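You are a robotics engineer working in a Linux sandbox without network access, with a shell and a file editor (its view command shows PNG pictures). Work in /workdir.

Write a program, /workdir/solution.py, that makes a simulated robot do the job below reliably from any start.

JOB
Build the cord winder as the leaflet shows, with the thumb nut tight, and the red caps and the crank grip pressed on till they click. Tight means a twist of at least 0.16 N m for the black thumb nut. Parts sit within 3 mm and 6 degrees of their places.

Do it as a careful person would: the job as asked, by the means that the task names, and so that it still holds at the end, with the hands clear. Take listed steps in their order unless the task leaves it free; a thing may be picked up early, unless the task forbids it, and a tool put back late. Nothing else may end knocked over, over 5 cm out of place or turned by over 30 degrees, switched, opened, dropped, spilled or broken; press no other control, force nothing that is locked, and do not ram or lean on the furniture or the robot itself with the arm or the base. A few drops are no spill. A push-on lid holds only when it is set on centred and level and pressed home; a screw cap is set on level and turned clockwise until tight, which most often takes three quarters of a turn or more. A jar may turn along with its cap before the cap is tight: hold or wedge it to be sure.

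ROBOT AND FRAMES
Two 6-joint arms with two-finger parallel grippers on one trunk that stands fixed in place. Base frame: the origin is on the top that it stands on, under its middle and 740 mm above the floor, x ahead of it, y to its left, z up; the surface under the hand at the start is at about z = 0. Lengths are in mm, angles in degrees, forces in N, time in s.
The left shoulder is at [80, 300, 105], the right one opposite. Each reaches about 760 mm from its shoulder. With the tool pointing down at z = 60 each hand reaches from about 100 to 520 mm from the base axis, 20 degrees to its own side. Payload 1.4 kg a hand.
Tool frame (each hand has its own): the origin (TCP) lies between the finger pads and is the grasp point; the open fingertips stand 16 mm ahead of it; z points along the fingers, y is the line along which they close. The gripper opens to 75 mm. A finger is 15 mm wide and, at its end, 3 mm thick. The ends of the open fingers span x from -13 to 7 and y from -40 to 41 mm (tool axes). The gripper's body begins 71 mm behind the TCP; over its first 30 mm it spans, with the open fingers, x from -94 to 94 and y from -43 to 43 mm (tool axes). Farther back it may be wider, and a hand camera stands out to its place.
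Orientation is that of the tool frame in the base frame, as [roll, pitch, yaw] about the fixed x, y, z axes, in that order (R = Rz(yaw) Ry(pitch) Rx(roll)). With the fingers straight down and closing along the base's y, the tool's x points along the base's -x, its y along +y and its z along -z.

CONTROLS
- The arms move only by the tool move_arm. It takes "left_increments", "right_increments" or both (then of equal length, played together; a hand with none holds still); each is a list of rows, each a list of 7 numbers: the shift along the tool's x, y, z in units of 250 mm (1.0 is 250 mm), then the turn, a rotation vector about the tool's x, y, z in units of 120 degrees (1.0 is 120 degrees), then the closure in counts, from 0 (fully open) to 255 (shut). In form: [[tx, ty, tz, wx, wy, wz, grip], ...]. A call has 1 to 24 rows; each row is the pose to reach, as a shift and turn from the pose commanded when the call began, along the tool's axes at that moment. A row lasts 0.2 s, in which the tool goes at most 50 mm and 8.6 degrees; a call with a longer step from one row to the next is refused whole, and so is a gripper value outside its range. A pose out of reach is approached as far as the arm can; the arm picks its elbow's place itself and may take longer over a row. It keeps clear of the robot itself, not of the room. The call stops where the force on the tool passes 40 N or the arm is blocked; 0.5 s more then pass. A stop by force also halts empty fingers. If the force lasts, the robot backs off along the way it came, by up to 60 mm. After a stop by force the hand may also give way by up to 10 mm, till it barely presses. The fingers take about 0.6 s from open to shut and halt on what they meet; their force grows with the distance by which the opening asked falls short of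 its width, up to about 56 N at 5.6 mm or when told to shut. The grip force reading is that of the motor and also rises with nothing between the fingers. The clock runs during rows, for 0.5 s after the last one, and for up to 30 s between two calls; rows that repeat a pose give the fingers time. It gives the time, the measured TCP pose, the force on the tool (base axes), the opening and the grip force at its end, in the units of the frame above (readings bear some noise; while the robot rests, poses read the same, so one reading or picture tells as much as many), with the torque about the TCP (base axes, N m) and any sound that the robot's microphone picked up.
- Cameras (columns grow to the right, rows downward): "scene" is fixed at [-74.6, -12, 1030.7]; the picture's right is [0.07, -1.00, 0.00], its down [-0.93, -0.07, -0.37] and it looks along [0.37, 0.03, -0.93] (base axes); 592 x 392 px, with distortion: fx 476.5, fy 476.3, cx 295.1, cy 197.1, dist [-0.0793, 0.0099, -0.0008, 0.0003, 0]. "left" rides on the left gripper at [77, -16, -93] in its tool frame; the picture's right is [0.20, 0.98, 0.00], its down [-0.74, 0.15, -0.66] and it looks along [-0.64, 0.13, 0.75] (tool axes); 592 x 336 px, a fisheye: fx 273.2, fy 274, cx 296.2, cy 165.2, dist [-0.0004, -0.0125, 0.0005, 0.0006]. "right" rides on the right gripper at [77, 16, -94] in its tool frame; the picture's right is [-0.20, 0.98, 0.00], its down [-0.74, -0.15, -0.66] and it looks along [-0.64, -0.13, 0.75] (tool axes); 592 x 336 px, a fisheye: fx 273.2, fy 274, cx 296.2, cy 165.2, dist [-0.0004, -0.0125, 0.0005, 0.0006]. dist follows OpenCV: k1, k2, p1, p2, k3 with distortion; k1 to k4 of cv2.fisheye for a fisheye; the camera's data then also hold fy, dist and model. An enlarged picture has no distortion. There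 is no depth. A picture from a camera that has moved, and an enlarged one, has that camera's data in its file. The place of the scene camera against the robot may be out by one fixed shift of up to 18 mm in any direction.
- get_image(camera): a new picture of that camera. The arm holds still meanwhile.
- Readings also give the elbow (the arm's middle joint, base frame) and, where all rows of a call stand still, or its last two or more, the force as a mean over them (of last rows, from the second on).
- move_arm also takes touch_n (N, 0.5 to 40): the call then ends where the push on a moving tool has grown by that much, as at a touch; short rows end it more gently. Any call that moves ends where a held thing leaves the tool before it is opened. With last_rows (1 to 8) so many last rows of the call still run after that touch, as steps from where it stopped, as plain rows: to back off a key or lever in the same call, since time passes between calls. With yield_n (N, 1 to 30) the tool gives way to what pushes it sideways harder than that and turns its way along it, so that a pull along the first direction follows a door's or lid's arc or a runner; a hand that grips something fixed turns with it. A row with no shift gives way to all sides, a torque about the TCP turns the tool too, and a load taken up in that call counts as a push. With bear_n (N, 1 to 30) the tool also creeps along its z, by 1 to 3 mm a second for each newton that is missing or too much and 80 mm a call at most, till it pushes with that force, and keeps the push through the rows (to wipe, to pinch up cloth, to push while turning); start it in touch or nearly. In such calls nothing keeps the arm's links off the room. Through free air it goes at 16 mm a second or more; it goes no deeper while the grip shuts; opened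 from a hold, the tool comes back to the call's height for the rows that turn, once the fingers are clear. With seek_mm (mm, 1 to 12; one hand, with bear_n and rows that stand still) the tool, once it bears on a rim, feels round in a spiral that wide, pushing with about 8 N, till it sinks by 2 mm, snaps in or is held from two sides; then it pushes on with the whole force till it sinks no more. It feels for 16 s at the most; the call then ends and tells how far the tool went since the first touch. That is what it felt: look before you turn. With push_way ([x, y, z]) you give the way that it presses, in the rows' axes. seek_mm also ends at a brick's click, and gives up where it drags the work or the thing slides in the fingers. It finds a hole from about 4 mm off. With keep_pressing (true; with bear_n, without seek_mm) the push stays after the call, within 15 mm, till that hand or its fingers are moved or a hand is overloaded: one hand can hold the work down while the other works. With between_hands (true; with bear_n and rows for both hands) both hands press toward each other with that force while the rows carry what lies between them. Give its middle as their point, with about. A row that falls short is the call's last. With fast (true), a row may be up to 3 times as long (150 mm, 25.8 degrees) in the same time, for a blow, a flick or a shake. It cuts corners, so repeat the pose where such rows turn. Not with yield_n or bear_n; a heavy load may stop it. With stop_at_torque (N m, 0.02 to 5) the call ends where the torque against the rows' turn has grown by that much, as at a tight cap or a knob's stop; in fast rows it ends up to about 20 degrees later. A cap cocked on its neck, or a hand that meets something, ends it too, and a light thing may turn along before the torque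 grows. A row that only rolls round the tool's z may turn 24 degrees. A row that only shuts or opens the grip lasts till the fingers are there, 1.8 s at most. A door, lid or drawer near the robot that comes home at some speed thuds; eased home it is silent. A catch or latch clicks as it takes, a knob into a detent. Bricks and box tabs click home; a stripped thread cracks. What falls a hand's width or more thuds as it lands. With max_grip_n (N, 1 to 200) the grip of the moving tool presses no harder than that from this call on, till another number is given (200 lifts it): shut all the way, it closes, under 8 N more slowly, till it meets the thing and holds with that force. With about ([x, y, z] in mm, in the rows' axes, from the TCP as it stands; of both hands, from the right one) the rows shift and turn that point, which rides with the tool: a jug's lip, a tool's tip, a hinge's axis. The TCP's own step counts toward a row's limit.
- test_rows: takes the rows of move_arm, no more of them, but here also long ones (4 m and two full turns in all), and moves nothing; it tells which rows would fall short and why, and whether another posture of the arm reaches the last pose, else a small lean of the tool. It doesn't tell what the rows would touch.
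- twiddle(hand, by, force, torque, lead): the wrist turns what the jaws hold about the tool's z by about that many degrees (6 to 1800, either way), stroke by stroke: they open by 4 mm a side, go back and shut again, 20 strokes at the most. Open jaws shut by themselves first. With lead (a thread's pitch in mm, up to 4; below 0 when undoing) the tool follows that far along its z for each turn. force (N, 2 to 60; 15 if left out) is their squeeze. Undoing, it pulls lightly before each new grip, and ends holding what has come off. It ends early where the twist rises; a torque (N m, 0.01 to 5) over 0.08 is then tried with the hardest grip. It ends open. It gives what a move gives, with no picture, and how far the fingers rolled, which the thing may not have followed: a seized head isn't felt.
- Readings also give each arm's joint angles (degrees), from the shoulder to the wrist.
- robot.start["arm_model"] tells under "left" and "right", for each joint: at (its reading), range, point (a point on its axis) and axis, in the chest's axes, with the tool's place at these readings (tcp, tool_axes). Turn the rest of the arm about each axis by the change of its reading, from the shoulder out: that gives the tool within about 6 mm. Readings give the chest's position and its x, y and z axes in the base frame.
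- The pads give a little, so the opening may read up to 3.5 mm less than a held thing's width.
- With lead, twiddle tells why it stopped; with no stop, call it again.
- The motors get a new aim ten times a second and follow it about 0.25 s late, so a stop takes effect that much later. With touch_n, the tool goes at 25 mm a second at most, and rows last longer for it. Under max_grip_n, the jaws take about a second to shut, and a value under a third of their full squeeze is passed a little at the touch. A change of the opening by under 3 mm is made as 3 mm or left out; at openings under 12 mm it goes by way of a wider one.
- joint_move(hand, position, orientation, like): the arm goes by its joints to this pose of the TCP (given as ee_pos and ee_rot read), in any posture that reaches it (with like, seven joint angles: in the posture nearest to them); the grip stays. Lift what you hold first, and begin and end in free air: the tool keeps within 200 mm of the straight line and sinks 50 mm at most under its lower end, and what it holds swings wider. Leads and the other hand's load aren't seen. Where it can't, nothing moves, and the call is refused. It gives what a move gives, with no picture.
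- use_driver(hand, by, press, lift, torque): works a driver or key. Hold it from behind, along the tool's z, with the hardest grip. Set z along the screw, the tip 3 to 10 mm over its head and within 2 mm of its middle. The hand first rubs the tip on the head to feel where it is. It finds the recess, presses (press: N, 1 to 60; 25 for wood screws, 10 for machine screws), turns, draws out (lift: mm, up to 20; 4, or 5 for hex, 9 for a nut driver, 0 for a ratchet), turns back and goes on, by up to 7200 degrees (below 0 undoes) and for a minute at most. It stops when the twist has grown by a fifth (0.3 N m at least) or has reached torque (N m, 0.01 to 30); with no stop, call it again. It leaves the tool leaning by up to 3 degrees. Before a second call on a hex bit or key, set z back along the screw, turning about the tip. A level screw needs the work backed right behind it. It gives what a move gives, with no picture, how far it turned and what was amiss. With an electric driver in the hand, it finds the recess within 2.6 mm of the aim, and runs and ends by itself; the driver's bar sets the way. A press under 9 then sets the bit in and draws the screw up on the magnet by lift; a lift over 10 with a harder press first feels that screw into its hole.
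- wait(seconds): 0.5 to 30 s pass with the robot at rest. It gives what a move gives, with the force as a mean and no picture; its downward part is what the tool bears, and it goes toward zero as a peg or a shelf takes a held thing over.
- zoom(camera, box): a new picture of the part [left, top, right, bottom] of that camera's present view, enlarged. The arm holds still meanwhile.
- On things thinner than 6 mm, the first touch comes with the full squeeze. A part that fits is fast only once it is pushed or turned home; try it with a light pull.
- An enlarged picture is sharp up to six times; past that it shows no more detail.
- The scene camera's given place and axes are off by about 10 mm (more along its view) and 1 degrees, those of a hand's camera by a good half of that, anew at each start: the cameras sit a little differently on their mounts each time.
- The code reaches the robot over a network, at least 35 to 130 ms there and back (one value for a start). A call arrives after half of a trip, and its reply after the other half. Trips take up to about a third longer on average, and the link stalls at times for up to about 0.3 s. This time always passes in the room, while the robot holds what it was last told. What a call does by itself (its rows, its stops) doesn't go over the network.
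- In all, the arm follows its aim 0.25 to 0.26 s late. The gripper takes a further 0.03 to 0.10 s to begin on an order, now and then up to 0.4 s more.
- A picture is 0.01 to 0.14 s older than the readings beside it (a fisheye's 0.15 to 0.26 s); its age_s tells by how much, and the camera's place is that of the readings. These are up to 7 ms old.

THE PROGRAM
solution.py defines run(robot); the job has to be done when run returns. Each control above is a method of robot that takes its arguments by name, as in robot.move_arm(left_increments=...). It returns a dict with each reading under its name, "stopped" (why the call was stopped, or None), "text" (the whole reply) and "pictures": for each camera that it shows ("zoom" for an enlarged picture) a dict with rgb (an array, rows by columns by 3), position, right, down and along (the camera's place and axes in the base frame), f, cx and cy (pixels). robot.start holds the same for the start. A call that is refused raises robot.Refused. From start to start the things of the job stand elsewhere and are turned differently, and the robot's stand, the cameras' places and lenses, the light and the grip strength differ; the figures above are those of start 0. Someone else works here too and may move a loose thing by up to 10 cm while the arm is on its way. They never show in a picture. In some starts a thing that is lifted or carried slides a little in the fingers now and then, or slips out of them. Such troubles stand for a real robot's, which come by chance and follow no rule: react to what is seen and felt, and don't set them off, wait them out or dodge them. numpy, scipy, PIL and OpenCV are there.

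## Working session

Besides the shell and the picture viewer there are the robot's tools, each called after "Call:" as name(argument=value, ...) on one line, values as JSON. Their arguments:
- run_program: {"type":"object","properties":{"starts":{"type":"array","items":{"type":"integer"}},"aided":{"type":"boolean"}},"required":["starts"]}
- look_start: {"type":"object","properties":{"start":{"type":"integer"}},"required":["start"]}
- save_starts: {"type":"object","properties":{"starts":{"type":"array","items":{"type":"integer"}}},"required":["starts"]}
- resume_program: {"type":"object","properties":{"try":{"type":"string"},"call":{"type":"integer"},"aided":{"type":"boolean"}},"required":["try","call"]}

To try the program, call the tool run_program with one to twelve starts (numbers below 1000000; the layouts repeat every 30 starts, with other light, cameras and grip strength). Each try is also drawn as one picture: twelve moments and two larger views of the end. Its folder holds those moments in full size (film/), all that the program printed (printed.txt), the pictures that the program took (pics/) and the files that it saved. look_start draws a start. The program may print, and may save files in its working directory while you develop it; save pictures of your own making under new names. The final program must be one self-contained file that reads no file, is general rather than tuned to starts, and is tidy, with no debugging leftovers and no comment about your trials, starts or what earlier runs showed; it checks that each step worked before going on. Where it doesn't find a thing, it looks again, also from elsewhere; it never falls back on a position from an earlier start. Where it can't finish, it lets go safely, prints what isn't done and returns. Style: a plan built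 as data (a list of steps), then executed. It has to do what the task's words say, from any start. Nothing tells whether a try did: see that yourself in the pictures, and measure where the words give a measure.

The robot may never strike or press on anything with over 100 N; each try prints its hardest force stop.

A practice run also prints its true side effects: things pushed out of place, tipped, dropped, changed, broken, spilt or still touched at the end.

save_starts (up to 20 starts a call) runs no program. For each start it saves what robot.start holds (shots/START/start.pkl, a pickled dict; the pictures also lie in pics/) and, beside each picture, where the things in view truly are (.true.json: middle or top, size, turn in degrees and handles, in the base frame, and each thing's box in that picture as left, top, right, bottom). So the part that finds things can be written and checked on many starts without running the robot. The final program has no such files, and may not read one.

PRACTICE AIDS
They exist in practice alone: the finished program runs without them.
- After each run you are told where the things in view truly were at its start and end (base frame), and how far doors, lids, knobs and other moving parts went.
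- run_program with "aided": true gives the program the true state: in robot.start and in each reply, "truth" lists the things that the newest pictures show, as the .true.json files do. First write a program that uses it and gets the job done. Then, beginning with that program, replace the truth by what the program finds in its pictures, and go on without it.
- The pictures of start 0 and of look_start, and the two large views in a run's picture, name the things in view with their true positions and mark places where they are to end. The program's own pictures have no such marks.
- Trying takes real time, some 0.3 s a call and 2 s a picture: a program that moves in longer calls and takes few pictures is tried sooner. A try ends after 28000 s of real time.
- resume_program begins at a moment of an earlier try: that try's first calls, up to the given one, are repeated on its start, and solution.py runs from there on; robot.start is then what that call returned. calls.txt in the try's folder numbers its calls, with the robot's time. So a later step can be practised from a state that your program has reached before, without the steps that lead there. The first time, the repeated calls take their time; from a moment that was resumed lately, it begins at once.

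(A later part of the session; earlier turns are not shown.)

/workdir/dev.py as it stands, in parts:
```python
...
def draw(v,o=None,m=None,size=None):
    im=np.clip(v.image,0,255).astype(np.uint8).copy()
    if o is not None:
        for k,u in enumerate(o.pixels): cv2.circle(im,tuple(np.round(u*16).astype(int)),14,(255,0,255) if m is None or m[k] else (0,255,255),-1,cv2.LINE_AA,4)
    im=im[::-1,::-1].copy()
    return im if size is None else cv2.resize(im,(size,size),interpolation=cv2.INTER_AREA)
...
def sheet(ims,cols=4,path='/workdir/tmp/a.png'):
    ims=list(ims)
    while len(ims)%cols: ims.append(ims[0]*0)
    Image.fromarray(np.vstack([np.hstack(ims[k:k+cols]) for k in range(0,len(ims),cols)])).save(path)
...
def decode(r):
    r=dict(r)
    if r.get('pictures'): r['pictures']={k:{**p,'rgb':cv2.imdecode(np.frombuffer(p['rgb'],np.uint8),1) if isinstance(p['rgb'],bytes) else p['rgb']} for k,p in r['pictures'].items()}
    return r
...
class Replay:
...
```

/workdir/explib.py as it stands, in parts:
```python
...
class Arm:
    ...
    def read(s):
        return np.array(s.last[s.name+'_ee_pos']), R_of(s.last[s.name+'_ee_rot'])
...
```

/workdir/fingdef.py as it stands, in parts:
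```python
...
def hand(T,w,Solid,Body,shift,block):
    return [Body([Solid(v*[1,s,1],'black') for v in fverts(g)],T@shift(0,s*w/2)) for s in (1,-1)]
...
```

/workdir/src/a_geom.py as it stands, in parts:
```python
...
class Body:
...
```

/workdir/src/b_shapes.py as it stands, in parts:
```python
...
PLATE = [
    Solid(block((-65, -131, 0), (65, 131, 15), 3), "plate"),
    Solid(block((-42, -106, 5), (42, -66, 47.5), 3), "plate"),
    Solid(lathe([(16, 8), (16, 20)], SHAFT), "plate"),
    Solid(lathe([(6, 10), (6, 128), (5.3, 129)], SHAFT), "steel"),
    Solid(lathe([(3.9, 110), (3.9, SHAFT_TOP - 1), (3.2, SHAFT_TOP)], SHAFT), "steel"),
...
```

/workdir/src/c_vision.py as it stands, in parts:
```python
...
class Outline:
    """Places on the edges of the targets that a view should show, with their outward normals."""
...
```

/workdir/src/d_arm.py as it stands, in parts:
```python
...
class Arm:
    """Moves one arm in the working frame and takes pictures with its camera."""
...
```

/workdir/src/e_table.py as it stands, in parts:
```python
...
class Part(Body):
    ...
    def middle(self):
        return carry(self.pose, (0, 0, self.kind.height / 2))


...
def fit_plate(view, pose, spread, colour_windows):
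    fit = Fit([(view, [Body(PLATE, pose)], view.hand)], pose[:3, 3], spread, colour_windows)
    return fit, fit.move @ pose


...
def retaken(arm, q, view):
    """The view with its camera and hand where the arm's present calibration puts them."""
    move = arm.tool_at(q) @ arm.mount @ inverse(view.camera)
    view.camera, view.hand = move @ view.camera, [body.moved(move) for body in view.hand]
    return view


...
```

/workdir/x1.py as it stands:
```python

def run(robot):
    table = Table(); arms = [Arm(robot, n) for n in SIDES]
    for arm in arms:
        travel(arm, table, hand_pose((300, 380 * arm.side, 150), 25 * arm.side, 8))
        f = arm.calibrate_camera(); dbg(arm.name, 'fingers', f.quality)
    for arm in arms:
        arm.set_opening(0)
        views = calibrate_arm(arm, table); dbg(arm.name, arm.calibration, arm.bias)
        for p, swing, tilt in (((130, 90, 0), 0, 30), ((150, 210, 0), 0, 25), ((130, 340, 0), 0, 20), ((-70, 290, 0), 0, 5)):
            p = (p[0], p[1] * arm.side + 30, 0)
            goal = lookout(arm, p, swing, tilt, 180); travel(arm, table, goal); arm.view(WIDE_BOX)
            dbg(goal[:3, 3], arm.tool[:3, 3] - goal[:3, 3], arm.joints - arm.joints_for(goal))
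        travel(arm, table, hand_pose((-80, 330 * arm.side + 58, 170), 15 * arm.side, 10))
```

Call:
run_program(starts=[0,1,2,3,4,5,6,7,8,9], aided=true)

```text
start 0: the program ran to its end; ended at 59 s after 58 calls; force stops 0; side effects: none; picture: runs/010_start0/film.png
truly, at the start (base frame, mm): orange disc middle [220.0, 218.0, 16.0], turned -95.0 degrees; yellow disc middle [274.0, -310.0, 14.0], turned -92.0 degrees; white ring middle [504.0, 40.0, 5.0], turned -77.0 degrees; white ring middle [461.0, -28.0, 5.0], turned -55.0 degrees; blue peg middle [336.0, 276.0, 31.0], turned -78.0 degrees; blue peg middle [398.0, 213.0, 31.0], turned -121.0 degrees; blue peg middle [463.0, 133.0, 31.0], turned -80.0 degrees; blue peg middle [529.0, 298.0, 31.0], turned -121.0 degrees; blue peg middle [468.0, 241.0, 31.0], turned -53.0 degrees; blue peg middle [410.0, 148.0, 31.0], turned -58.0 degrees; grey roller middle [446.0, -265.0, 15.0], turned -83.0 degrees; grey roller middle [469.0, -324.0, 15.0], turned -93.0 degrees; black thumb nut middle [450.0, -116.0, 9.0], turned -111.0 degrees; green crank grip middle [506.0, -93.0, 20.0], turned -108.0 degrees; red cap middle [415.0, -338.0, 8.0], turned -60.0 degrees; red cap middle [530.0, -189.0, 8.0], turned -108.0 degrees
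truly, at the end (base frame, mm): orange disc middle [220.0, 218.0, 16.0], turned -95.0 degrees; yellow disc middle [274.0, -310.0, 14.0], turned -92.0 degrees; white ring middle [504.0, 40.0, 5.0], turned -77.0 degrees; white ring middle [461.0, -28.0, 5.0], turned -55.0 degrees; blue peg middle [336.0, 276.0, 31.0], turned -78.0 degrees; blue peg middle [398.0, 213.0, 31.0], turned -121.0 degrees; blue peg middle [463.0, 133.0, 31.0], turned -80.0 degrees; blue peg middle [529.0, 298.0, 31.0], turned -121.0 degrees; blue peg middle [468.0, 241.0, 31.0], turned -53.0 degrees; blue peg middle [410.0, 148.0, 31.0], turned -58.0 degrees; grey roller middle [446.0, -265.0, 15.0], turned -83.0 degrees; grey roller middle [469.0, -324.0, 15.0], turned -93.0 degrees; black thumb nut middle [450.0, -116.0, 9.0], turned -111.0 degrees; green crank grip middle [506.0, -93.0, 20.0], turned -108.0 degrees; red cap middle [415.0, -338.0, 8.0], turned -60.0 degrees; red cap middle [530.0, -189.0, 8.0], turned -108.0 degrees

start 1: the program ran to its end; ended at 61 s after 60 calls; force stops 0; side effects: none; picture: runs/010_start1/film.png
truly, at the start (base frame, mm): orange disc middle [265.0, 194.0, 16.0], turned -121.0 degrees; yellow disc middle [295.0, -356.0, 14.0], turned -118.0 degrees; white ring middle [453.0, 38.0, 5.0], turned -93.0 degrees; white ring middle [487.0, -32.0, 5.0], turned -94.0 degrees; blue peg middle [434.0, 299.0, 31.0], turned -120.0 degrees; blue peg middle [445.0, 181.0, 31.0], turned -87.0 degrees; blue peg middle [451.0, 97.0, 31.0], turned -126.0 degrees; blue peg middle [408.0, 223.0, 31.0], turned -111.0 degrees; blue peg middle [402.0, 137.0, 31.0], turned -61.0 degrees; blue peg middle [498.0, 124.0, 31.0], turned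 -111.0 degrees; grey roller middle [466.0, -229.0, 15.0], turned -112.0 degrees; grey roller middle [466.0, -291.0, 15.0], turned -100.0 degrees; black thumb nut middle [452.0, -87.0, 9.0], turned -75.0 degrees; green crank grip middle [426.0, -172.0, 20.0], turned -86.0 degrees; red cap middle [466.0, -176.0, 8.0], turned -117.0 degrees; red cap middle [525.0, -324.0, 8.0], turned -124.0 degrees
truly, at the end (base frame, mm): orange disc middle [265.0, 194.0, 16.0], turned -121.0 degrees; yellow disc middle [295.0, -356.0, 14.0], turned -118.0 degrees; white ring middle [453.0, 38.0, 5.0], turned -93.0 degrees; white ring middle [487.0, -32.0, 5.0], turned -94.0 degrees; blue peg middle [434.0, 299.0, 31.0], turned -120.0 degrees; blue peg middle [445.0, 181.0, 31.0], turned -87.0 degrees; blue peg middle [451.0, 97.0, 31.0], turned -126.0 degrees; blue peg middle [408.0, 223.0, 31.0], turned -111.0 degrees; blue peg middle [402.0, 137.0, 31.0], turned -61.0 degrees; blue peg middle [498.0, 124.0, 31.0], turned -111.0 degrees; grey roller middle [466.0, -229.0, 15.0], turned -112.0 degrees; grey roller middle [466.0, -291.0, 15.0], turned -100.0 degrees; black thumb nut middle [452.0, -87.0, 9.0], turned -75.0 degrees; green crank grip middle [426.0, -172.0, 20.0], turned -86.0 degrees; red cap middle [466.0, -176.0, 8.0], turned -117.0 degrees; red cap middle [525.0, -324.0, 8.0], turned -124.0 degrees

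start 2: the program ran to its end; ended at 60 s after 58 calls; force stops 0; side effects: none; picture: runs/010_start2/film.png
truly, at the start (base frame, mm): orange disc middle [251.0, 225.0, 16.0], turned -124.0 degrees; yellow disc middle [229.0, -284.0, 14.0], turned -117.0 degrees; white ring middle [498.0, 31.0, 5.0], turned -93.0 degrees; white ring middle [443.0, 12.0, 5.0], turned -56.0 degrees; blue peg middle [388.0, 246.0, 31.0], turned -112.0 degrees; blue peg middle [402.0, 109.0, 31.0], turned -86.0 degrees; blue peg middle [518.0, 84.0, 31.0], turned -78.0 degrees; blue peg middle [455.0, 307.0, 31.0], turned -102.0 degrees; blue peg middle [466.0, 238.0, 31.0], turned -52.0 degrees; blue peg middle [404.0, 160.0, 31.0], turned -93.0 degrees; grey roller middle [382.0, -270.0, 15.0], turned -54.0 degrees; grey roller middle [400.0, -378.0, 15.0], turned -78.0 degrees; black thumb nut middle [438.0, -112.0, 9.0], turned -90.0 degrees; green crank grip middle [522.0, -39.0, 20.0], turned -66.0 degrees; red cap middle [579.0, -236.0, 8.0], turned -103.0 degrees; red cap middle [457.0, -293.0, 8.0], turned -78.0 degrees
truly, at the end (base frame, mm): orange disc middle [251.0, 225.0, 16.0], turned -124.0 degrees; yellow disc middle [229.0, -284.0, 14.0], turned -117.0 degrees; white ring middle [498.0, 31.0, 5.0], turned -93.0 degrees; white ring middle [443.0, 12.0, 5.0], turned -56.0 degrees; blue peg middle [388.0, 246.0, 31.0], turned -112.0 degrees; blue peg middle [402.0, 109.0, 31.0], turned -86.0 degrees; blue peg middle [518.0, 84.0, 31.0], turned -78.0 degrees; blue peg middle [455.0, 307.0, 31.0], turned -102.0 degrees; blue peg middle [466.0, 238.0, 31.0], turned -52.0 degrees; blue peg middle [404.0, 160.0, 31.0], turned -93.0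 degrees; grey roller middle [382.0, -270.0, 15.0], turned -54.0 degrees; grey roller middle [400.0, -378.0, 15.0], turned -78.0 degrees; black thumb nut middle [438.0, -112.0, 9.0], turned -90.0 degrees; green crank grip middle [522.0, -39.0, 20.0], turned -66.0 degrees; red cap middle [579.0, -236.0, 8.0], turned -103.0 degrees; red cap middle [457.0, -293.0, 8.0], turned -78.0 degrees

start 3: the program ran to its end; ended at 63 s after 58 calls; force stops 0; side effects: none; picture: runs/010_start3/film.png
truly, at the start (base frame, mm): orange disc middle [305.0, 232.0, 16.0], turned -71.0 degrees; yellow disc middle [264.0, -313.0, 14.0], turned -104.0 degrees; white ring middle [505.0, 41.0, 5.0], turned -77.0 degrees; white ring middle [459.0, -36.0, 5.0], turned -69.0 degrees; blue peg middle [445.0, 257.0, 31.0], turned -69.0 degrees; blue peg middle [464.0, 182.0, 31.0], turned -79.0 degrees; blue peg middle [353.0, 108.0, 31.0], turned -89.0 degrees; blue peg middle [435.0, 315.0, 31.0], turned -118.0 degrees; blue peg middle [449.0, 140.0, 31.0], turned -120.0 degrees; blue peg middle [490.0, 143.0, 31.0], turned -79.0 degrees; grey roller middle [404.0, -234.0, 15.0], turned -107.0 degrees; grey roller middle [574.0, -259.0, 15.0], turned -58.0 degrees; black thumb nut middle [489.0, -100.0, 9.0], turned -56.0 degrees; green crank grip middle [506.0, -31.0, 20.0], turned -94.0 degrees; red cap middle [451.0, -171.0, 8.0], turned -114.0 degrees; red cap middle [519.0, -336.0, 8.0], turned -86.0 degrees
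truly, at the end (base frame, mm): orange disc middle [305.0, 232.0, 16.0], turned -71.0 degrees; yellow disc middle [264.0, -313.0, 14.0], turned -104.0 degrees; white ring middle [505.0, 41.0, 5.0], turned -77.0 degrees; white ring middle [459.0, -36.0, 5.0], turned -69.0 degrees; blue peg middle [445.0, 257.0, 31.0], turned -69.0 degrees; blue peg middle [464.0, 182.0, 31.0], turned -79.0 degrees; blue peg middle [353.0, 108.0, 31.0], turned -89.0 degrees; blue peg middle [435.0, 315.0, 31.0], turned -118.0 degrees; blue peg middle [449.0, 140.0, 31.0], turned -120.0 degrees; blue peg middle [490.0, 143.0, 31.0], turned -79.0 degrees; grey roller middle [404.0, -234.0, 15.0], turned -107.0 degrees; grey roller middle [574.0, -259.0, 15.0], turned -58.0 degrees; black thumb nut middle [489.0, -100.0, 9.0], turned -56.0 degrees; green crank grip middle [506.0, -31.0, 20.0], turned -94.0 degrees; red cap middle [451.0, -171.0, 8.0], turned -114.0 degrees; red cap middle [519.0, -336.0, 8.0], turned -86.0 degrees

start 4: the program ran to its end; ended at 63 s after 58 calls; force stops 0; side effects: none; picture: runs/010_start4/film.png
truly, at the start (base frame, mm): orange disc middle [197.0, 175.0, 16.0], turned -97.0 degrees; yellow disc middle [294.0, -293.0, 14.0], turned -108.0 degrees; white ring middle [449.0, 38.0, 5.0], turned -81.0 degrees; white ring middle [488.0, -32.0, 5.0], turned -126.0 degrees; blue peg middle [365.0, 146.0, 31.0], turned -65.0 degrees; blue peg middle [418.0, 227.0, 31.0], turned -90.0 degrees; blue peg middle [404.0, 117.0, 31.0], turned -87.0 degrees; blue peg middle [520.0, 272.0, 31.0], turned -85.0 degrees; blue peg middle [511.0, 232.0, 31.0], turned -124.0 degrees; blue peg middle [473.0, 156.0, 31.0], turned -58.0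 degrees; grey roller middle [523.0, -128.0, 15.0], turned -54.0 degrees; grey roller middle [464.0, -265.0, 15.0], turned -77.0 degrees; black thumb nut middle [461.0, -102.0, 9.0], turned -66.0 degrees; green crank grip middle [466.0, -184.0, 20.0], turned -95.0 degrees; red cap middle [550.0, -269.0, 8.0], turned -96.0 degrees; red cap middle [555.0, -231.0, 8.0], turned -104.0 degrees
truly, at the end (base frame, mm): orange disc middle [197.0, 175.0, 16.0], turned -97.0 degrees; yellow disc middle [294.0, -293.0, 14.0], turned -108.0 degrees; white ring middle [449.0, 38.0, 5.0], turned -81.0 degrees; white ring middle [488.0, -32.0, 5.0], turned -126.0 degrees; blue peg middle [365.0, 146.0, 31.0], turned -65.0 degrees; blue peg middle [418.0, 227.0, 31.0], turned -90.0 degrees; blue peg middle [404.0, 117.0, 31.0], turned -87.0 degrees; blue peg middle [520.0, 272.0, 31.0], turned -85.0 degrees; blue peg middle [511.0, 232.0, 31.0], turned -124.0 degrees; blue peg middle [473.0, 156.0, 31.0], turned -58.0 degrees; grey roller middle [523.0, -128.0, 15.0], turned -54.0 degrees; grey roller middle [464.0, -265.0, 15.0], turned -77.0 degrees; black thumb nut middle [461.0, -102.0, 9.0], turned -66.0 degrees; green crank grip middle [466.0, -184.0, 20.0], turned -95.0 degrees; red cap middle [550.0, -269.0, 8.0], turned -96.0 degrees; red cap middle [555.0, -231.0, 8.0], turned -104.0 degrees

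start 5: the program ran to its end; ended at 65 s after 58 calls; force stops 0; side effects: none; picture: runs/010_start5/film.png
truly, at the start (base frame, mm): orange disc middle [197.0, 149.0, 16.0], turned -118.0 degrees; yellow disc middle [225.0, -338.0, 14.0], turned -115.0 degrees; white ring middle [441.0, 75.0, 5.0], turned -109.0 degrees; white ring middle [461.0, 21.0, 5.0], turned -77.0 degrees; blue peg middle [548.0, 200.0, 31.0], turned -104.0 degrees; blue peg middle [398.0, 163.0, 31.0], turned -69.0 degrees; blue peg middle [514.0, 26.0, 31.0], turned -83.0 degrees; blue peg middle [432.0, 270.0, 31.0], turned -63.0 degrees; blue peg middle [461.0, 163.0, 31.0], turned -78.0 degrees; blue peg middle [400.0, 212.0, 31.0], turned -118.0 degrees; grey roller middle [461.0, -226.0, 15.0], turned -90.0 degrees; grey roller middle [375.0, -350.0, 15.0], turned -103.0 degrees; black thumb nut middle [474.0, -84.0, 9.0], turned -111.0 degrees; green crank grip middle [395.0, -260.0, 20.0], turned -103.0 degrees; red cap middle [540.0, -247.0, 8.0], turned -120.0 degrees; red cap middle [425.0, -392.0, 8.0], turned -53.0 degrees
truly, at the end (base frame, mm): orange disc middle [197.0, 149.0, 16.0], turned -118.0 degrees; yellow disc middle [225.0, -338.0, 14.0], turned -115.0 degrees; white ring middle [441.0, 75.0, 5.0], turned -109.0 degrees; white ring middle [461.0, 21.0, 5.0], turned -77.0 degrees; blue peg middle [398.0, 163.0, 31.0], turned -69.0 degrees; blue peg middle [514.0, 26.0, 31.0], turned -83.0 degrees; blue peg middle [432.0, 270.0, 31.0], turned -63.0 degrees; blue peg middle [461.0, 163.0, 31.0], turned -78.0 degrees; blue peg middle [400.0, 212.0, 31.0], turned -118.0 degrees; grey roller middle [461.0, -226.0, 15.0], turned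 -90.0 degrees; grey roller middle [375.0, -350.0, 15.0], turned -103.0 degrees; black thumb nut middle [474.0, -84.0, 9.0], turned -111.0 degrees; green crank grip middle [395.0, -260.0, 20.0], turned -103.0 degrees; red cap middle [540.0, -247.0, 8.0], turned -120.0 degrees; red cap middle [425.0, -392.0, 8.0], turned -53.0 degrees

start 6: the program ran to its end; ended at 58 s after 58 calls; force stops 0; side effects: none; picture: runs/010_start6/film.png
truly, at the start (base frame, mm): orange disc middle [276.0, 236.0, 16.0], turned -72.0 degrees; yellow disc middle [312.0, -354.0, 14.0], turned -82.0 degrees; white ring middle [475.0, 44.0, 5.0], turned -81.0 degrees; white ring middle [492.0, -15.0, 5.0], turned -76.0 degrees; blue peg middle [436.0, 245.0, 31.0], turned -95.0 degrees; blue peg middle [412.0, 202.0, 31.0], turned -74.0 degrees; blue peg middle [374.0, 106.0, 31.0], turned -116.0 degrees; blue peg middle [402.0, 330.0, 31.0], turned -100.0 degrees; blue peg middle [469.0, 127.0, 31.0], turned -84.0 degrees; blue peg middle [514.0, 92.0, 31.0], turned -69.0 degrees; grey roller middle [443.0, -234.0, 15.0], turned -109.0 degrees; grey roller middle [573.0, -203.0, 15.0], turned -66.0 degrees; black thumb nut middle [466.0, -84.0, 9.0], turned -121.0 degrees; green crank grip middle [454.0, -176.0, 20.0], turned -117.0 degrees; red cap middle [443.0, -325.0, 8.0], turned -76.0 degrees; red cap middle [511.0, -226.0, 8.0], turned -68.0 degrees
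truly, at the end (base frame, mm): orange disc middle [276.0, 236.0, 16.0], turned -72.0 degrees; yellow disc middle [312.0, -354.0, 14.0], turned -82.0 degrees; white ring middle [475.0, 44.0, 5.0], turned -81.0 degrees; white ring middle [492.0, -15.0, 5.0], turned -76.0 degrees; blue peg middle [436.0, 245.0, 31.0], turned -95.0 degrees; blue peg middle [412.0, 202.0, 31.0], turned -74.0 degrees; blue peg middle [374.0, 106.0, 31.0], turned -116.0 degrees; blue peg middle [402.0, 330.0, 31.0], turned -100.0 degrees; blue peg middle [469.0, 127.0, 31.0], turned -84.0 degrees; blue peg middle [514.0, 92.0, 31.0], turned -69.0 degrees; grey roller middle [443.0, -234.0, 15.0], turned -109.0 degrees; grey roller middle [573.0, -203.0, 15.0], turned -66.0 degrees; black thumb nut middle [466.0, -84.0, 9.0], turned -121.0 degrees; green crank grip middle [454.0, -176.0, 20.0], turned -117.0 degrees; red cap middle [443.0, -325.0, 8.0], turned -76.0 degrees; red cap middle [511.0, -226.0, 8.0], turned -68.0 degrees

start 7: the program ran to its end; ended at 62 s after 58 calls; force stops 0; side effects: none; picture: runs/010_start7/film.png
truly, at the start (base frame, mm): orange disc middle [230.0, 218.0, 16.0], turned -119.0 degrees; yellow disc middle [254.0, -323.0, 14.0], turned -57.0 degrees; white ring middle [463.0, 82.0, 5.0], turned -100.0 degrees; white ring middle [438.0, 28.0, 5.0], turned -69.0 degrees; blue peg middle [382.0, 240.0, 31.0], turned -80.0 degrees; blue peg middle [377.0, 185.0, 31.0], turned -121.0 degrees; blue peg middle [366.0, 125.0, 31.0], turned -86.0 degrees; blue peg middle [550.0, 237.0, 31.0], turned -79.0 degrees; blue peg middle [508.0, 226.0, 31.0], turned -86.0 degrees; blue peg middle [450.0, 133.0, 31.0], turned -91.0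 degrees; grey roller middle [406.0, -243.0, 15.0], turned -126.0 degrees; grey roller middle [438.0, -314.0, 15.0], turned -113.0 degrees; black thumb nut middle [480.0, -76.0, 9.0], turned -100.0 degrees; green crank grip middle [464.0, -126.0, 20.0], turned -90.0 degrees; red cap middle [480.0, -244.0, 8.0], turned -58.0 degrees; red cap middle [385.0, -305.0, 8.0], turned -105.0 degrees
truly, at the end (base frame, mm): orange disc middle [230.0, 218.0, 16.0], turned -119.0 degrees; yellow disc middle [254.0, -323.0, 14.0], turned -57.0 degrees; white ring middle [463.0, 82.0, 5.0], turned -100.0 degrees; white ring middle [438.0, 28.0, 5.0], turned -69.0 degrees; blue peg middle [382.0, 240.0, 31.0], turned -80.0 degrees; blue peg middle [377.0, 185.0, 31.0], turned -121.0 degrees; blue peg middle [366.0, 125.0, 31.0], turned -86.0 degrees; blue peg middle [550.0, 237.0, 31.0], turned -79.0 degrees; blue peg middle [508.0, 226.0, 31.0], turned -86.0 degrees; blue peg middle [450.0, 133.0, 31.0], turned -91.0 degrees; grey roller middle [406.0, -243.0, 15.0], turned -126.0 degrees; grey roller middle [438.0, -314.0, 15.0], turned -113.0 degrees; black thumb nut middle [480.0, -76.0, 9.0], turned -100.0 degrees; green crank grip middle [464.0, -126.0, 20.0], turned -90.0 degrees; red cap middle [480.0, -244.0, 8.0], turned -58.0 degrees; red cap middle [385.0, -305.0, 8.0], turned -105.0 degrees

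start 8: the program ran to its end; ended at 60 s after 58 calls; force stops 0; side effects: none; picture: runs/010_start8/film.png
truly, at the start (base frame, mm): orange disc middle [223.0, 208.0, 16.0], turned -108.0 degrees; yellow disc middle [239.0, -339.0, 14.0], turned -114.0 degrees; white ring middle [487.0, 38.0, 5.0], turned -104.0 degrees; white ring middle [432.0, 6.0, 5.0], turned -89.0 degrees; blue peg middle [362.0, 251.0, 31.0], turned -119.0 degrees; blue peg middle [431.0, 195.0, 31.0], turned -100.0 degrees; blue peg middle [450.0, 97.0, 31.0], turned -59.0 degrees; blue peg middle [434.0, 154.0, 31.0], turned -111.0 degrees; blue peg middle [490.0, 206.0, 31.0], turned -116.0 degrees; blue peg middle [517.0, 85.0, 31.0], turned -98.0 degrees; grey roller middle [464.0, -233.0, 15.0], turned -115.0 degrees; grey roller middle [388.0, -335.0, 15.0], turned -88.0 degrees; black thumb nut middle [459.0, -85.0, 9.0], turned -113.0 degrees; green crank grip middle [496.0, -177.0, 20.0], turned -64.0 degrees; red cap middle [471.0, -305.0, 8.0], turned -83.0 degrees; red cap middle [520.0, -324.0, 8.0], turned -99.0 degrees
truly, at the end (base frame, mm): orange disc middle [223.0, 208.0, 16.0], turned -108.0 degrees; yellow disc middle [239.0, -339.0, 14.0], turned -114.0 degrees; white ring middle [487.0, 38.0, 5.0], turned -104.0 degrees; white ring middle [432.0, 6.0, 5.0], turned -89.0 degrees; blue peg middle [362.0, 251.0, 31.0], turned -119.0 degrees; blue peg middle [431.0, 195.0, 31.0], turned -100.0 degrees; blue peg middle [450.0, 97.0, 31.0], turned -59.0 degrees; blue peg middle [434.0, 154.0, 31.0], turned -111.0 degrees; blue peg middle [490.0, 206.0, 31.0], turned -116.0 degrees; blue peg middle [517.0, 85.0, 31.0], turned -98.0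 degrees; grey roller middle [464.0, -233.0, 15.0], turned -115.0 degrees; grey roller middle [388.0, -335.0, 15.0], turned -88.0 degrees; black thumb nut middle [459.0, -85.0, 9.0], turned -113.0 degrees; green crank grip middle [496.0, -177.0, 20.0], turned -64.0 degrees; red cap middle [471.0, -305.0, 8.0], turned -83.0 degrees; red cap middle [520.0, -324.0, 8.0], turned -99.0 degrees

start 9: the program ran to its end; ended at 63 s after 58 calls; force stops 0; side effects: none; picture: runs/010_start9/film.png
truly, at the start (base frame, mm): orange disc middle [261.0, 163.0, 16.0], turned -83.0 degrees; yellow disc middle [237.0, -284.0, 14.0], turned -96.0 degrees; white ring middle [462.0, 89.0, 5.0], turned -81.0 degrees; white ring middle [480.0, -39.0, 5.0], turned -106.0 degrees; blue peg middle [379.0, 230.0, 31.0], turned -68.0 degrees; blue peg middle [515.0, 86.0, 31.0], turned -108.0 degrees; blue peg middle [416.0, 147.0, 31.0], turned -57.0 degrees; blue peg middle [516.0, 297.0, 31.0], turned -86.0 degrees; blue peg middle [434.0, 229.0, 31.0], turned -123.0 degrees; blue peg middle [532.0, 149.0, 31.0], turned -71.0 degrees; grey roller middle [441.0, -237.0, 15.0], turned -95.0 degrees; grey roller middle [382.0, -246.0, 15.0], turned -101.0 degrees; black thumb nut middle [466.0, -96.0, 9.0], turned -69.0 degrees; green crank grip middle [530.0, -68.0, 20.0], turned -104.0 degrees; red cap middle [391.0, -320.0, 8.0], turned -84.0 degrees; red cap middle [509.0, -301.0, 8.0], turned -80.0 degrees
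truly, at the end (base frame, mm): orange disc middle [261.0, 163.0, 16.0], turned -83.0 degrees; yellow disc middle [237.0, -284.0, 14.0], turned -96.0 degrees; white ring middle [462.0, 89.0, 5.0], turned -81.0 degrees; white ring middle [480.0, -39.0, 5.0], turned -106.0 degrees; blue peg middle [379.0, 230.0, 31.0], turned -68.0 degrees; blue peg middle [515.0, 86.0, 31.0], turned -108.0 degrees; blue peg middle [416.0, 147.0, 31.0], turned -57.0 degrees; blue peg middle [516.0, 297.0, 31.0], turned -86.0 degrees; blue peg middle [434.0, 229.0, 31.0], turned -123.0 degrees; blue peg middle [532.0, 149.0, 31.0], turned -71.0 degrees; grey roller middle [441.0, -237.0, 15.0], turned -95.0 degrees; grey roller middle [382.0, -246.0, 15.0], turned -101.0 degrees; black thumb nut middle [466.0, -96.0, 9.0], turned -69.0 degrees; green crank grip middle [530.0, -68.0, 20.0], turned -104.0 degrees; red cap middle [391.0, -320.0, 8.0], turned -84.0 degrees; red cap middle [509.0, -301.0, 8.0], turned -80.0 degrees
```

```bash
cd /workdir && grep -h -E "^\[[0-9 ]*\] (left|right) \[|real|Trouble" runs/010_start*/out.txt | cut -c1-130
```

```text
[25 25] left [325.12 -58.75   1.03   0.35   0.27   0.1    3.35   1.43   3.57   0.23   1.09  -1.13  -0.57   0.32  -0.11] [ 0.31  0.
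[49 51] right [340.13 -65.84   1.18  -0.29   0.47  -1.25   0.63   2.69  -1.38   0.99   0.09  -1.94   0.18  -0.11  -0.04] [ 0.04  0
[58 59] real time 55.8662896156311
[25 26] left [352.4  -62.87  -0.53  -0.28   0.66  -1.28  -3.39  -2.34  -1.29   1.32   0.68  -1.62  -0.76   0.24   0.  ] [ 0.02 -0.
[51 53] right [343.55 -58.18   0.42  -0.04   0.02  -1.22  -0.89   1.08   3.49   0.88  -0.04  -0.65   0.02  -0.02   0.07] [-0.05  0
[60 61] real time 55.43697643280029
[25 26] left [338.77 -59.84  -0.62   0.69  -0.    -0.36   0.02   1.38   2.52   0.39  -0.36  -0.94  -0.41   0.2   -0.04] [ 0.07  0.
[49 51] right [331.82 -55.44   2.2   -0.39   0.1   -0.93   1.82   0.27   4.18   0.63   0.56  -1.59   0.24  -0.02   0.04] [-0.01  0
[58 60] real time 52.078213930130005
[25 26] left [332.9  -54.79  -0.16   0.74  -0.12   0.16   1.32   1.84  -0.18   0.78   0.2   -1.02  -0.52   0.12  -0.  ] [ 0.16  0.
[49 54] right [337.54 -66.27  -0.81  -0.38   0.29  -0.8    0.62   2.67  -1.24   1.08   0.07  -0.89   0.23  -0.01  -0.04] [-0.35  0
[58 63] real time 56.97337460517883
[25 27] left [331.71 -57.95   0.13   0.67   0.21  -0.43   1.83   0.53  -0.42   1.08   0.42  -0.77  -0.43   0.2   -0.01] [ 0.12  0.
[49 54] right [339.83 -63.42   1.06   0.15   0.55  -1.15   0.17   1.26  -2.64   0.66   0.21  -2.24   0.25  -0.13  -0.07] [ 0.22  0
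[58 63] real time 56.566683769226074
[25 27] left [337.91 -60.81   0.95   0.4    0.12  -0.41   0.5    1.31   3.03  -0.24  -0.19  -2.42  -0.25   0.11  -0.05] [ 0.02  0.
[49 55] right [360.34 -60.49   0.44  -0.35   0.84  -2.23  -4.05   1.65   2.58   0.79   0.11  -0.84   0.03  -0.     0.05] [-0.03  0
[58 64] real time 57.15856909751892
[25 25] left [328.83 -62.84  -0.24   0.03   0.17  -0.26   1.66  -0.36   0.37   0.62  -0.61  -0.67  -0.36   0.15   0.02] [-0.03  0.
[49 50] right [325.83 -61.7    0.1   -0.51   0.25  -0.3    2.8    1.09  -0.24   0.64   0.59  -1.48   0.3    0.14  -0.03] [-0.08 -0
[58 58] real time 53.49309682846069
[25 26] left [332.15 -56.76  -0.05   0.31   0.19  -0.18   1.25   0.95  -1.39   0.55   0.22  -1.01  -0.6    0.19   0.02] [ 0.02  0.
[49 53] right [342.57 -65.13   0.8   -0.56   0.33  -1.18  -0.14   2.71  -0.06   1.12   0.23  -2.21   0.1   -0.09  -0.01] [-0.22 -0
[58 62] real time 53.31687664985657
[25 26] left [340.46 -62.12  -1.76  -0.08   0.47  -0.86  -0.84   0.08   1.26   1.92  -0.52  -1.31  -0.08   0.27  -0.01] [-0.04  0.
[49 52] right [342.4  -57.63   1.     0.25   0.71  -1.91  -0.03   0.26   0.25   1.33   0.57  -0.83   0.23  -0.01  -0.02] [ 0.    0
[58 60] real time 53.880500078201294
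[25 27] left [353.26 -61.74  -0.58   0.51   0.4   -1.09  -2.84   0.33   3.67   0.94   0.23  -0.93  -0.54   0.19  -0.08] [-0.04  0.
[49 54] right [341.61 -63.24   1.16  -0.19   0.55  -1.53  -0.02   1.68  -2.63   0.78   0.16  -1.85   0.03  -0.1   -0.06] [-0.14  0
[58 63] real time 56.91672158241272
```

```bash
cd /workdir && cat > t2.py <<'E'
exec(open('dev.py').read())
out={}
for s in range(10):
    robot=Replay(f'010_start{s}'); ALL=[]; _v=Arm.view
    def view(self,box): v=_v(self,box); ALL.append((self,self.joints,v)); return v
    Arm.view=view; dbg=lambda *a:None
    exec(open('x1.py').read()); run(robot); Arm.view=_v
    V=[(a.name,q,retaken(a,q,v)) for a,q,v in ALL[4:]]
    out[s]=dict(views=[(n,q,dict(rgb=decode(r)['pictures']['zoom']['rgb'],f=v.focal,cx=v.middle[0],cy=v.middle[1]),v.camera,v.hand[2].pose,v.grey) for (n,q,v),r in zip(V,[x[2] for x in robot.rec if x[0]=='zoom'][4:])],cal={a.name:(a.calibration,a.mount) for a,_,_ in ALL})
    res=[]
    for n,q,v in V:
        F,P=fit_plate(v,np.eye(4),[2,2,2,.4,.4,.4],(6,)); res.append((F.quality,F.count,*P[:3,3]))
    res=np.array(res); m=res[:,1]>250; print(s,len(V),'q',res[m,0].round(2),'rms',np.sqrt((res[m,2:]**2).mean(0)))
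    if s==5:
        sheet([draw(v,Outline(v,[Body(PLATE,np.eye(4))],v.hand),size=300) for n,q,v in V],6)
pickle.dump(out,open('tmp/views.pkl','wb'))
E
python3 t2.py
```

```text
0 22 q [0.8  0.81 0.82 0.78 0.72 0.8  0.67 0.78 0.77 0.78 0.63 0.74 0.66 0.74] rms [1.12 1.02 0.83]
1 23 q [0.73 0.82 0.76 0.77 0.69 0.79 0.7  0.67 0.75 0.75 0.73 0.59 0.73 0.65 0.76] rms [1.45 1.01 0.78]
2 22 q [0.81 0.78 0.81 0.78 0.68 0.76 0.75 0.81 0.78 0.81 0.64 0.68 0.69 0.76] rms [1.22 0.97 0.68]
3 22 q [0.67 0.76 0.72 0.77 0.64 0.74 0.66 0.77 0.81 0.74 0.68 0.74 0.7  0.78] rms [1.15 0.98 0.96]
4 22 q [0.77 0.82 0.8  0.77 0.71 0.76 0.76 0.79 0.79 0.78 0.66 0.75 0.67] rms [1.05 0.79 0.77]
5 22 q [0.8  0.8  0.78 0.77 0.77 0.78 0.7  0.73 0.73 0.59 0.76 0.67 0.74] rms [1.01 0.52 0.93]
6 22 q [0.66 0.77 0.76 0.76 0.71 0.76 0.73 0.78 0.76 0.83 0.66 0.69 0.76] rms [0.71 0.77 0.68]
7 22 q [0.77 0.82 0.79 0.78 0.66 0.76 0.66 0.73 0.77 0.78 0.55 0.73 0.7  0.75] rms [0.96 0.73 0.87]
8 22 q [0.8  0.77 0.75 0.76 0.64 0.74 0.68 0.71 0.73 0.74 0.58 0.69 0.65 0.72] rms [1.1  1.05 1.01]
9 22 q [0.79 0.85 0.8  0.7  0.72 0.77 0.74 0.78 0.8  0.79 0.62 0.74 0.68 0.81] rms [1.65 0.61 0.84]
```

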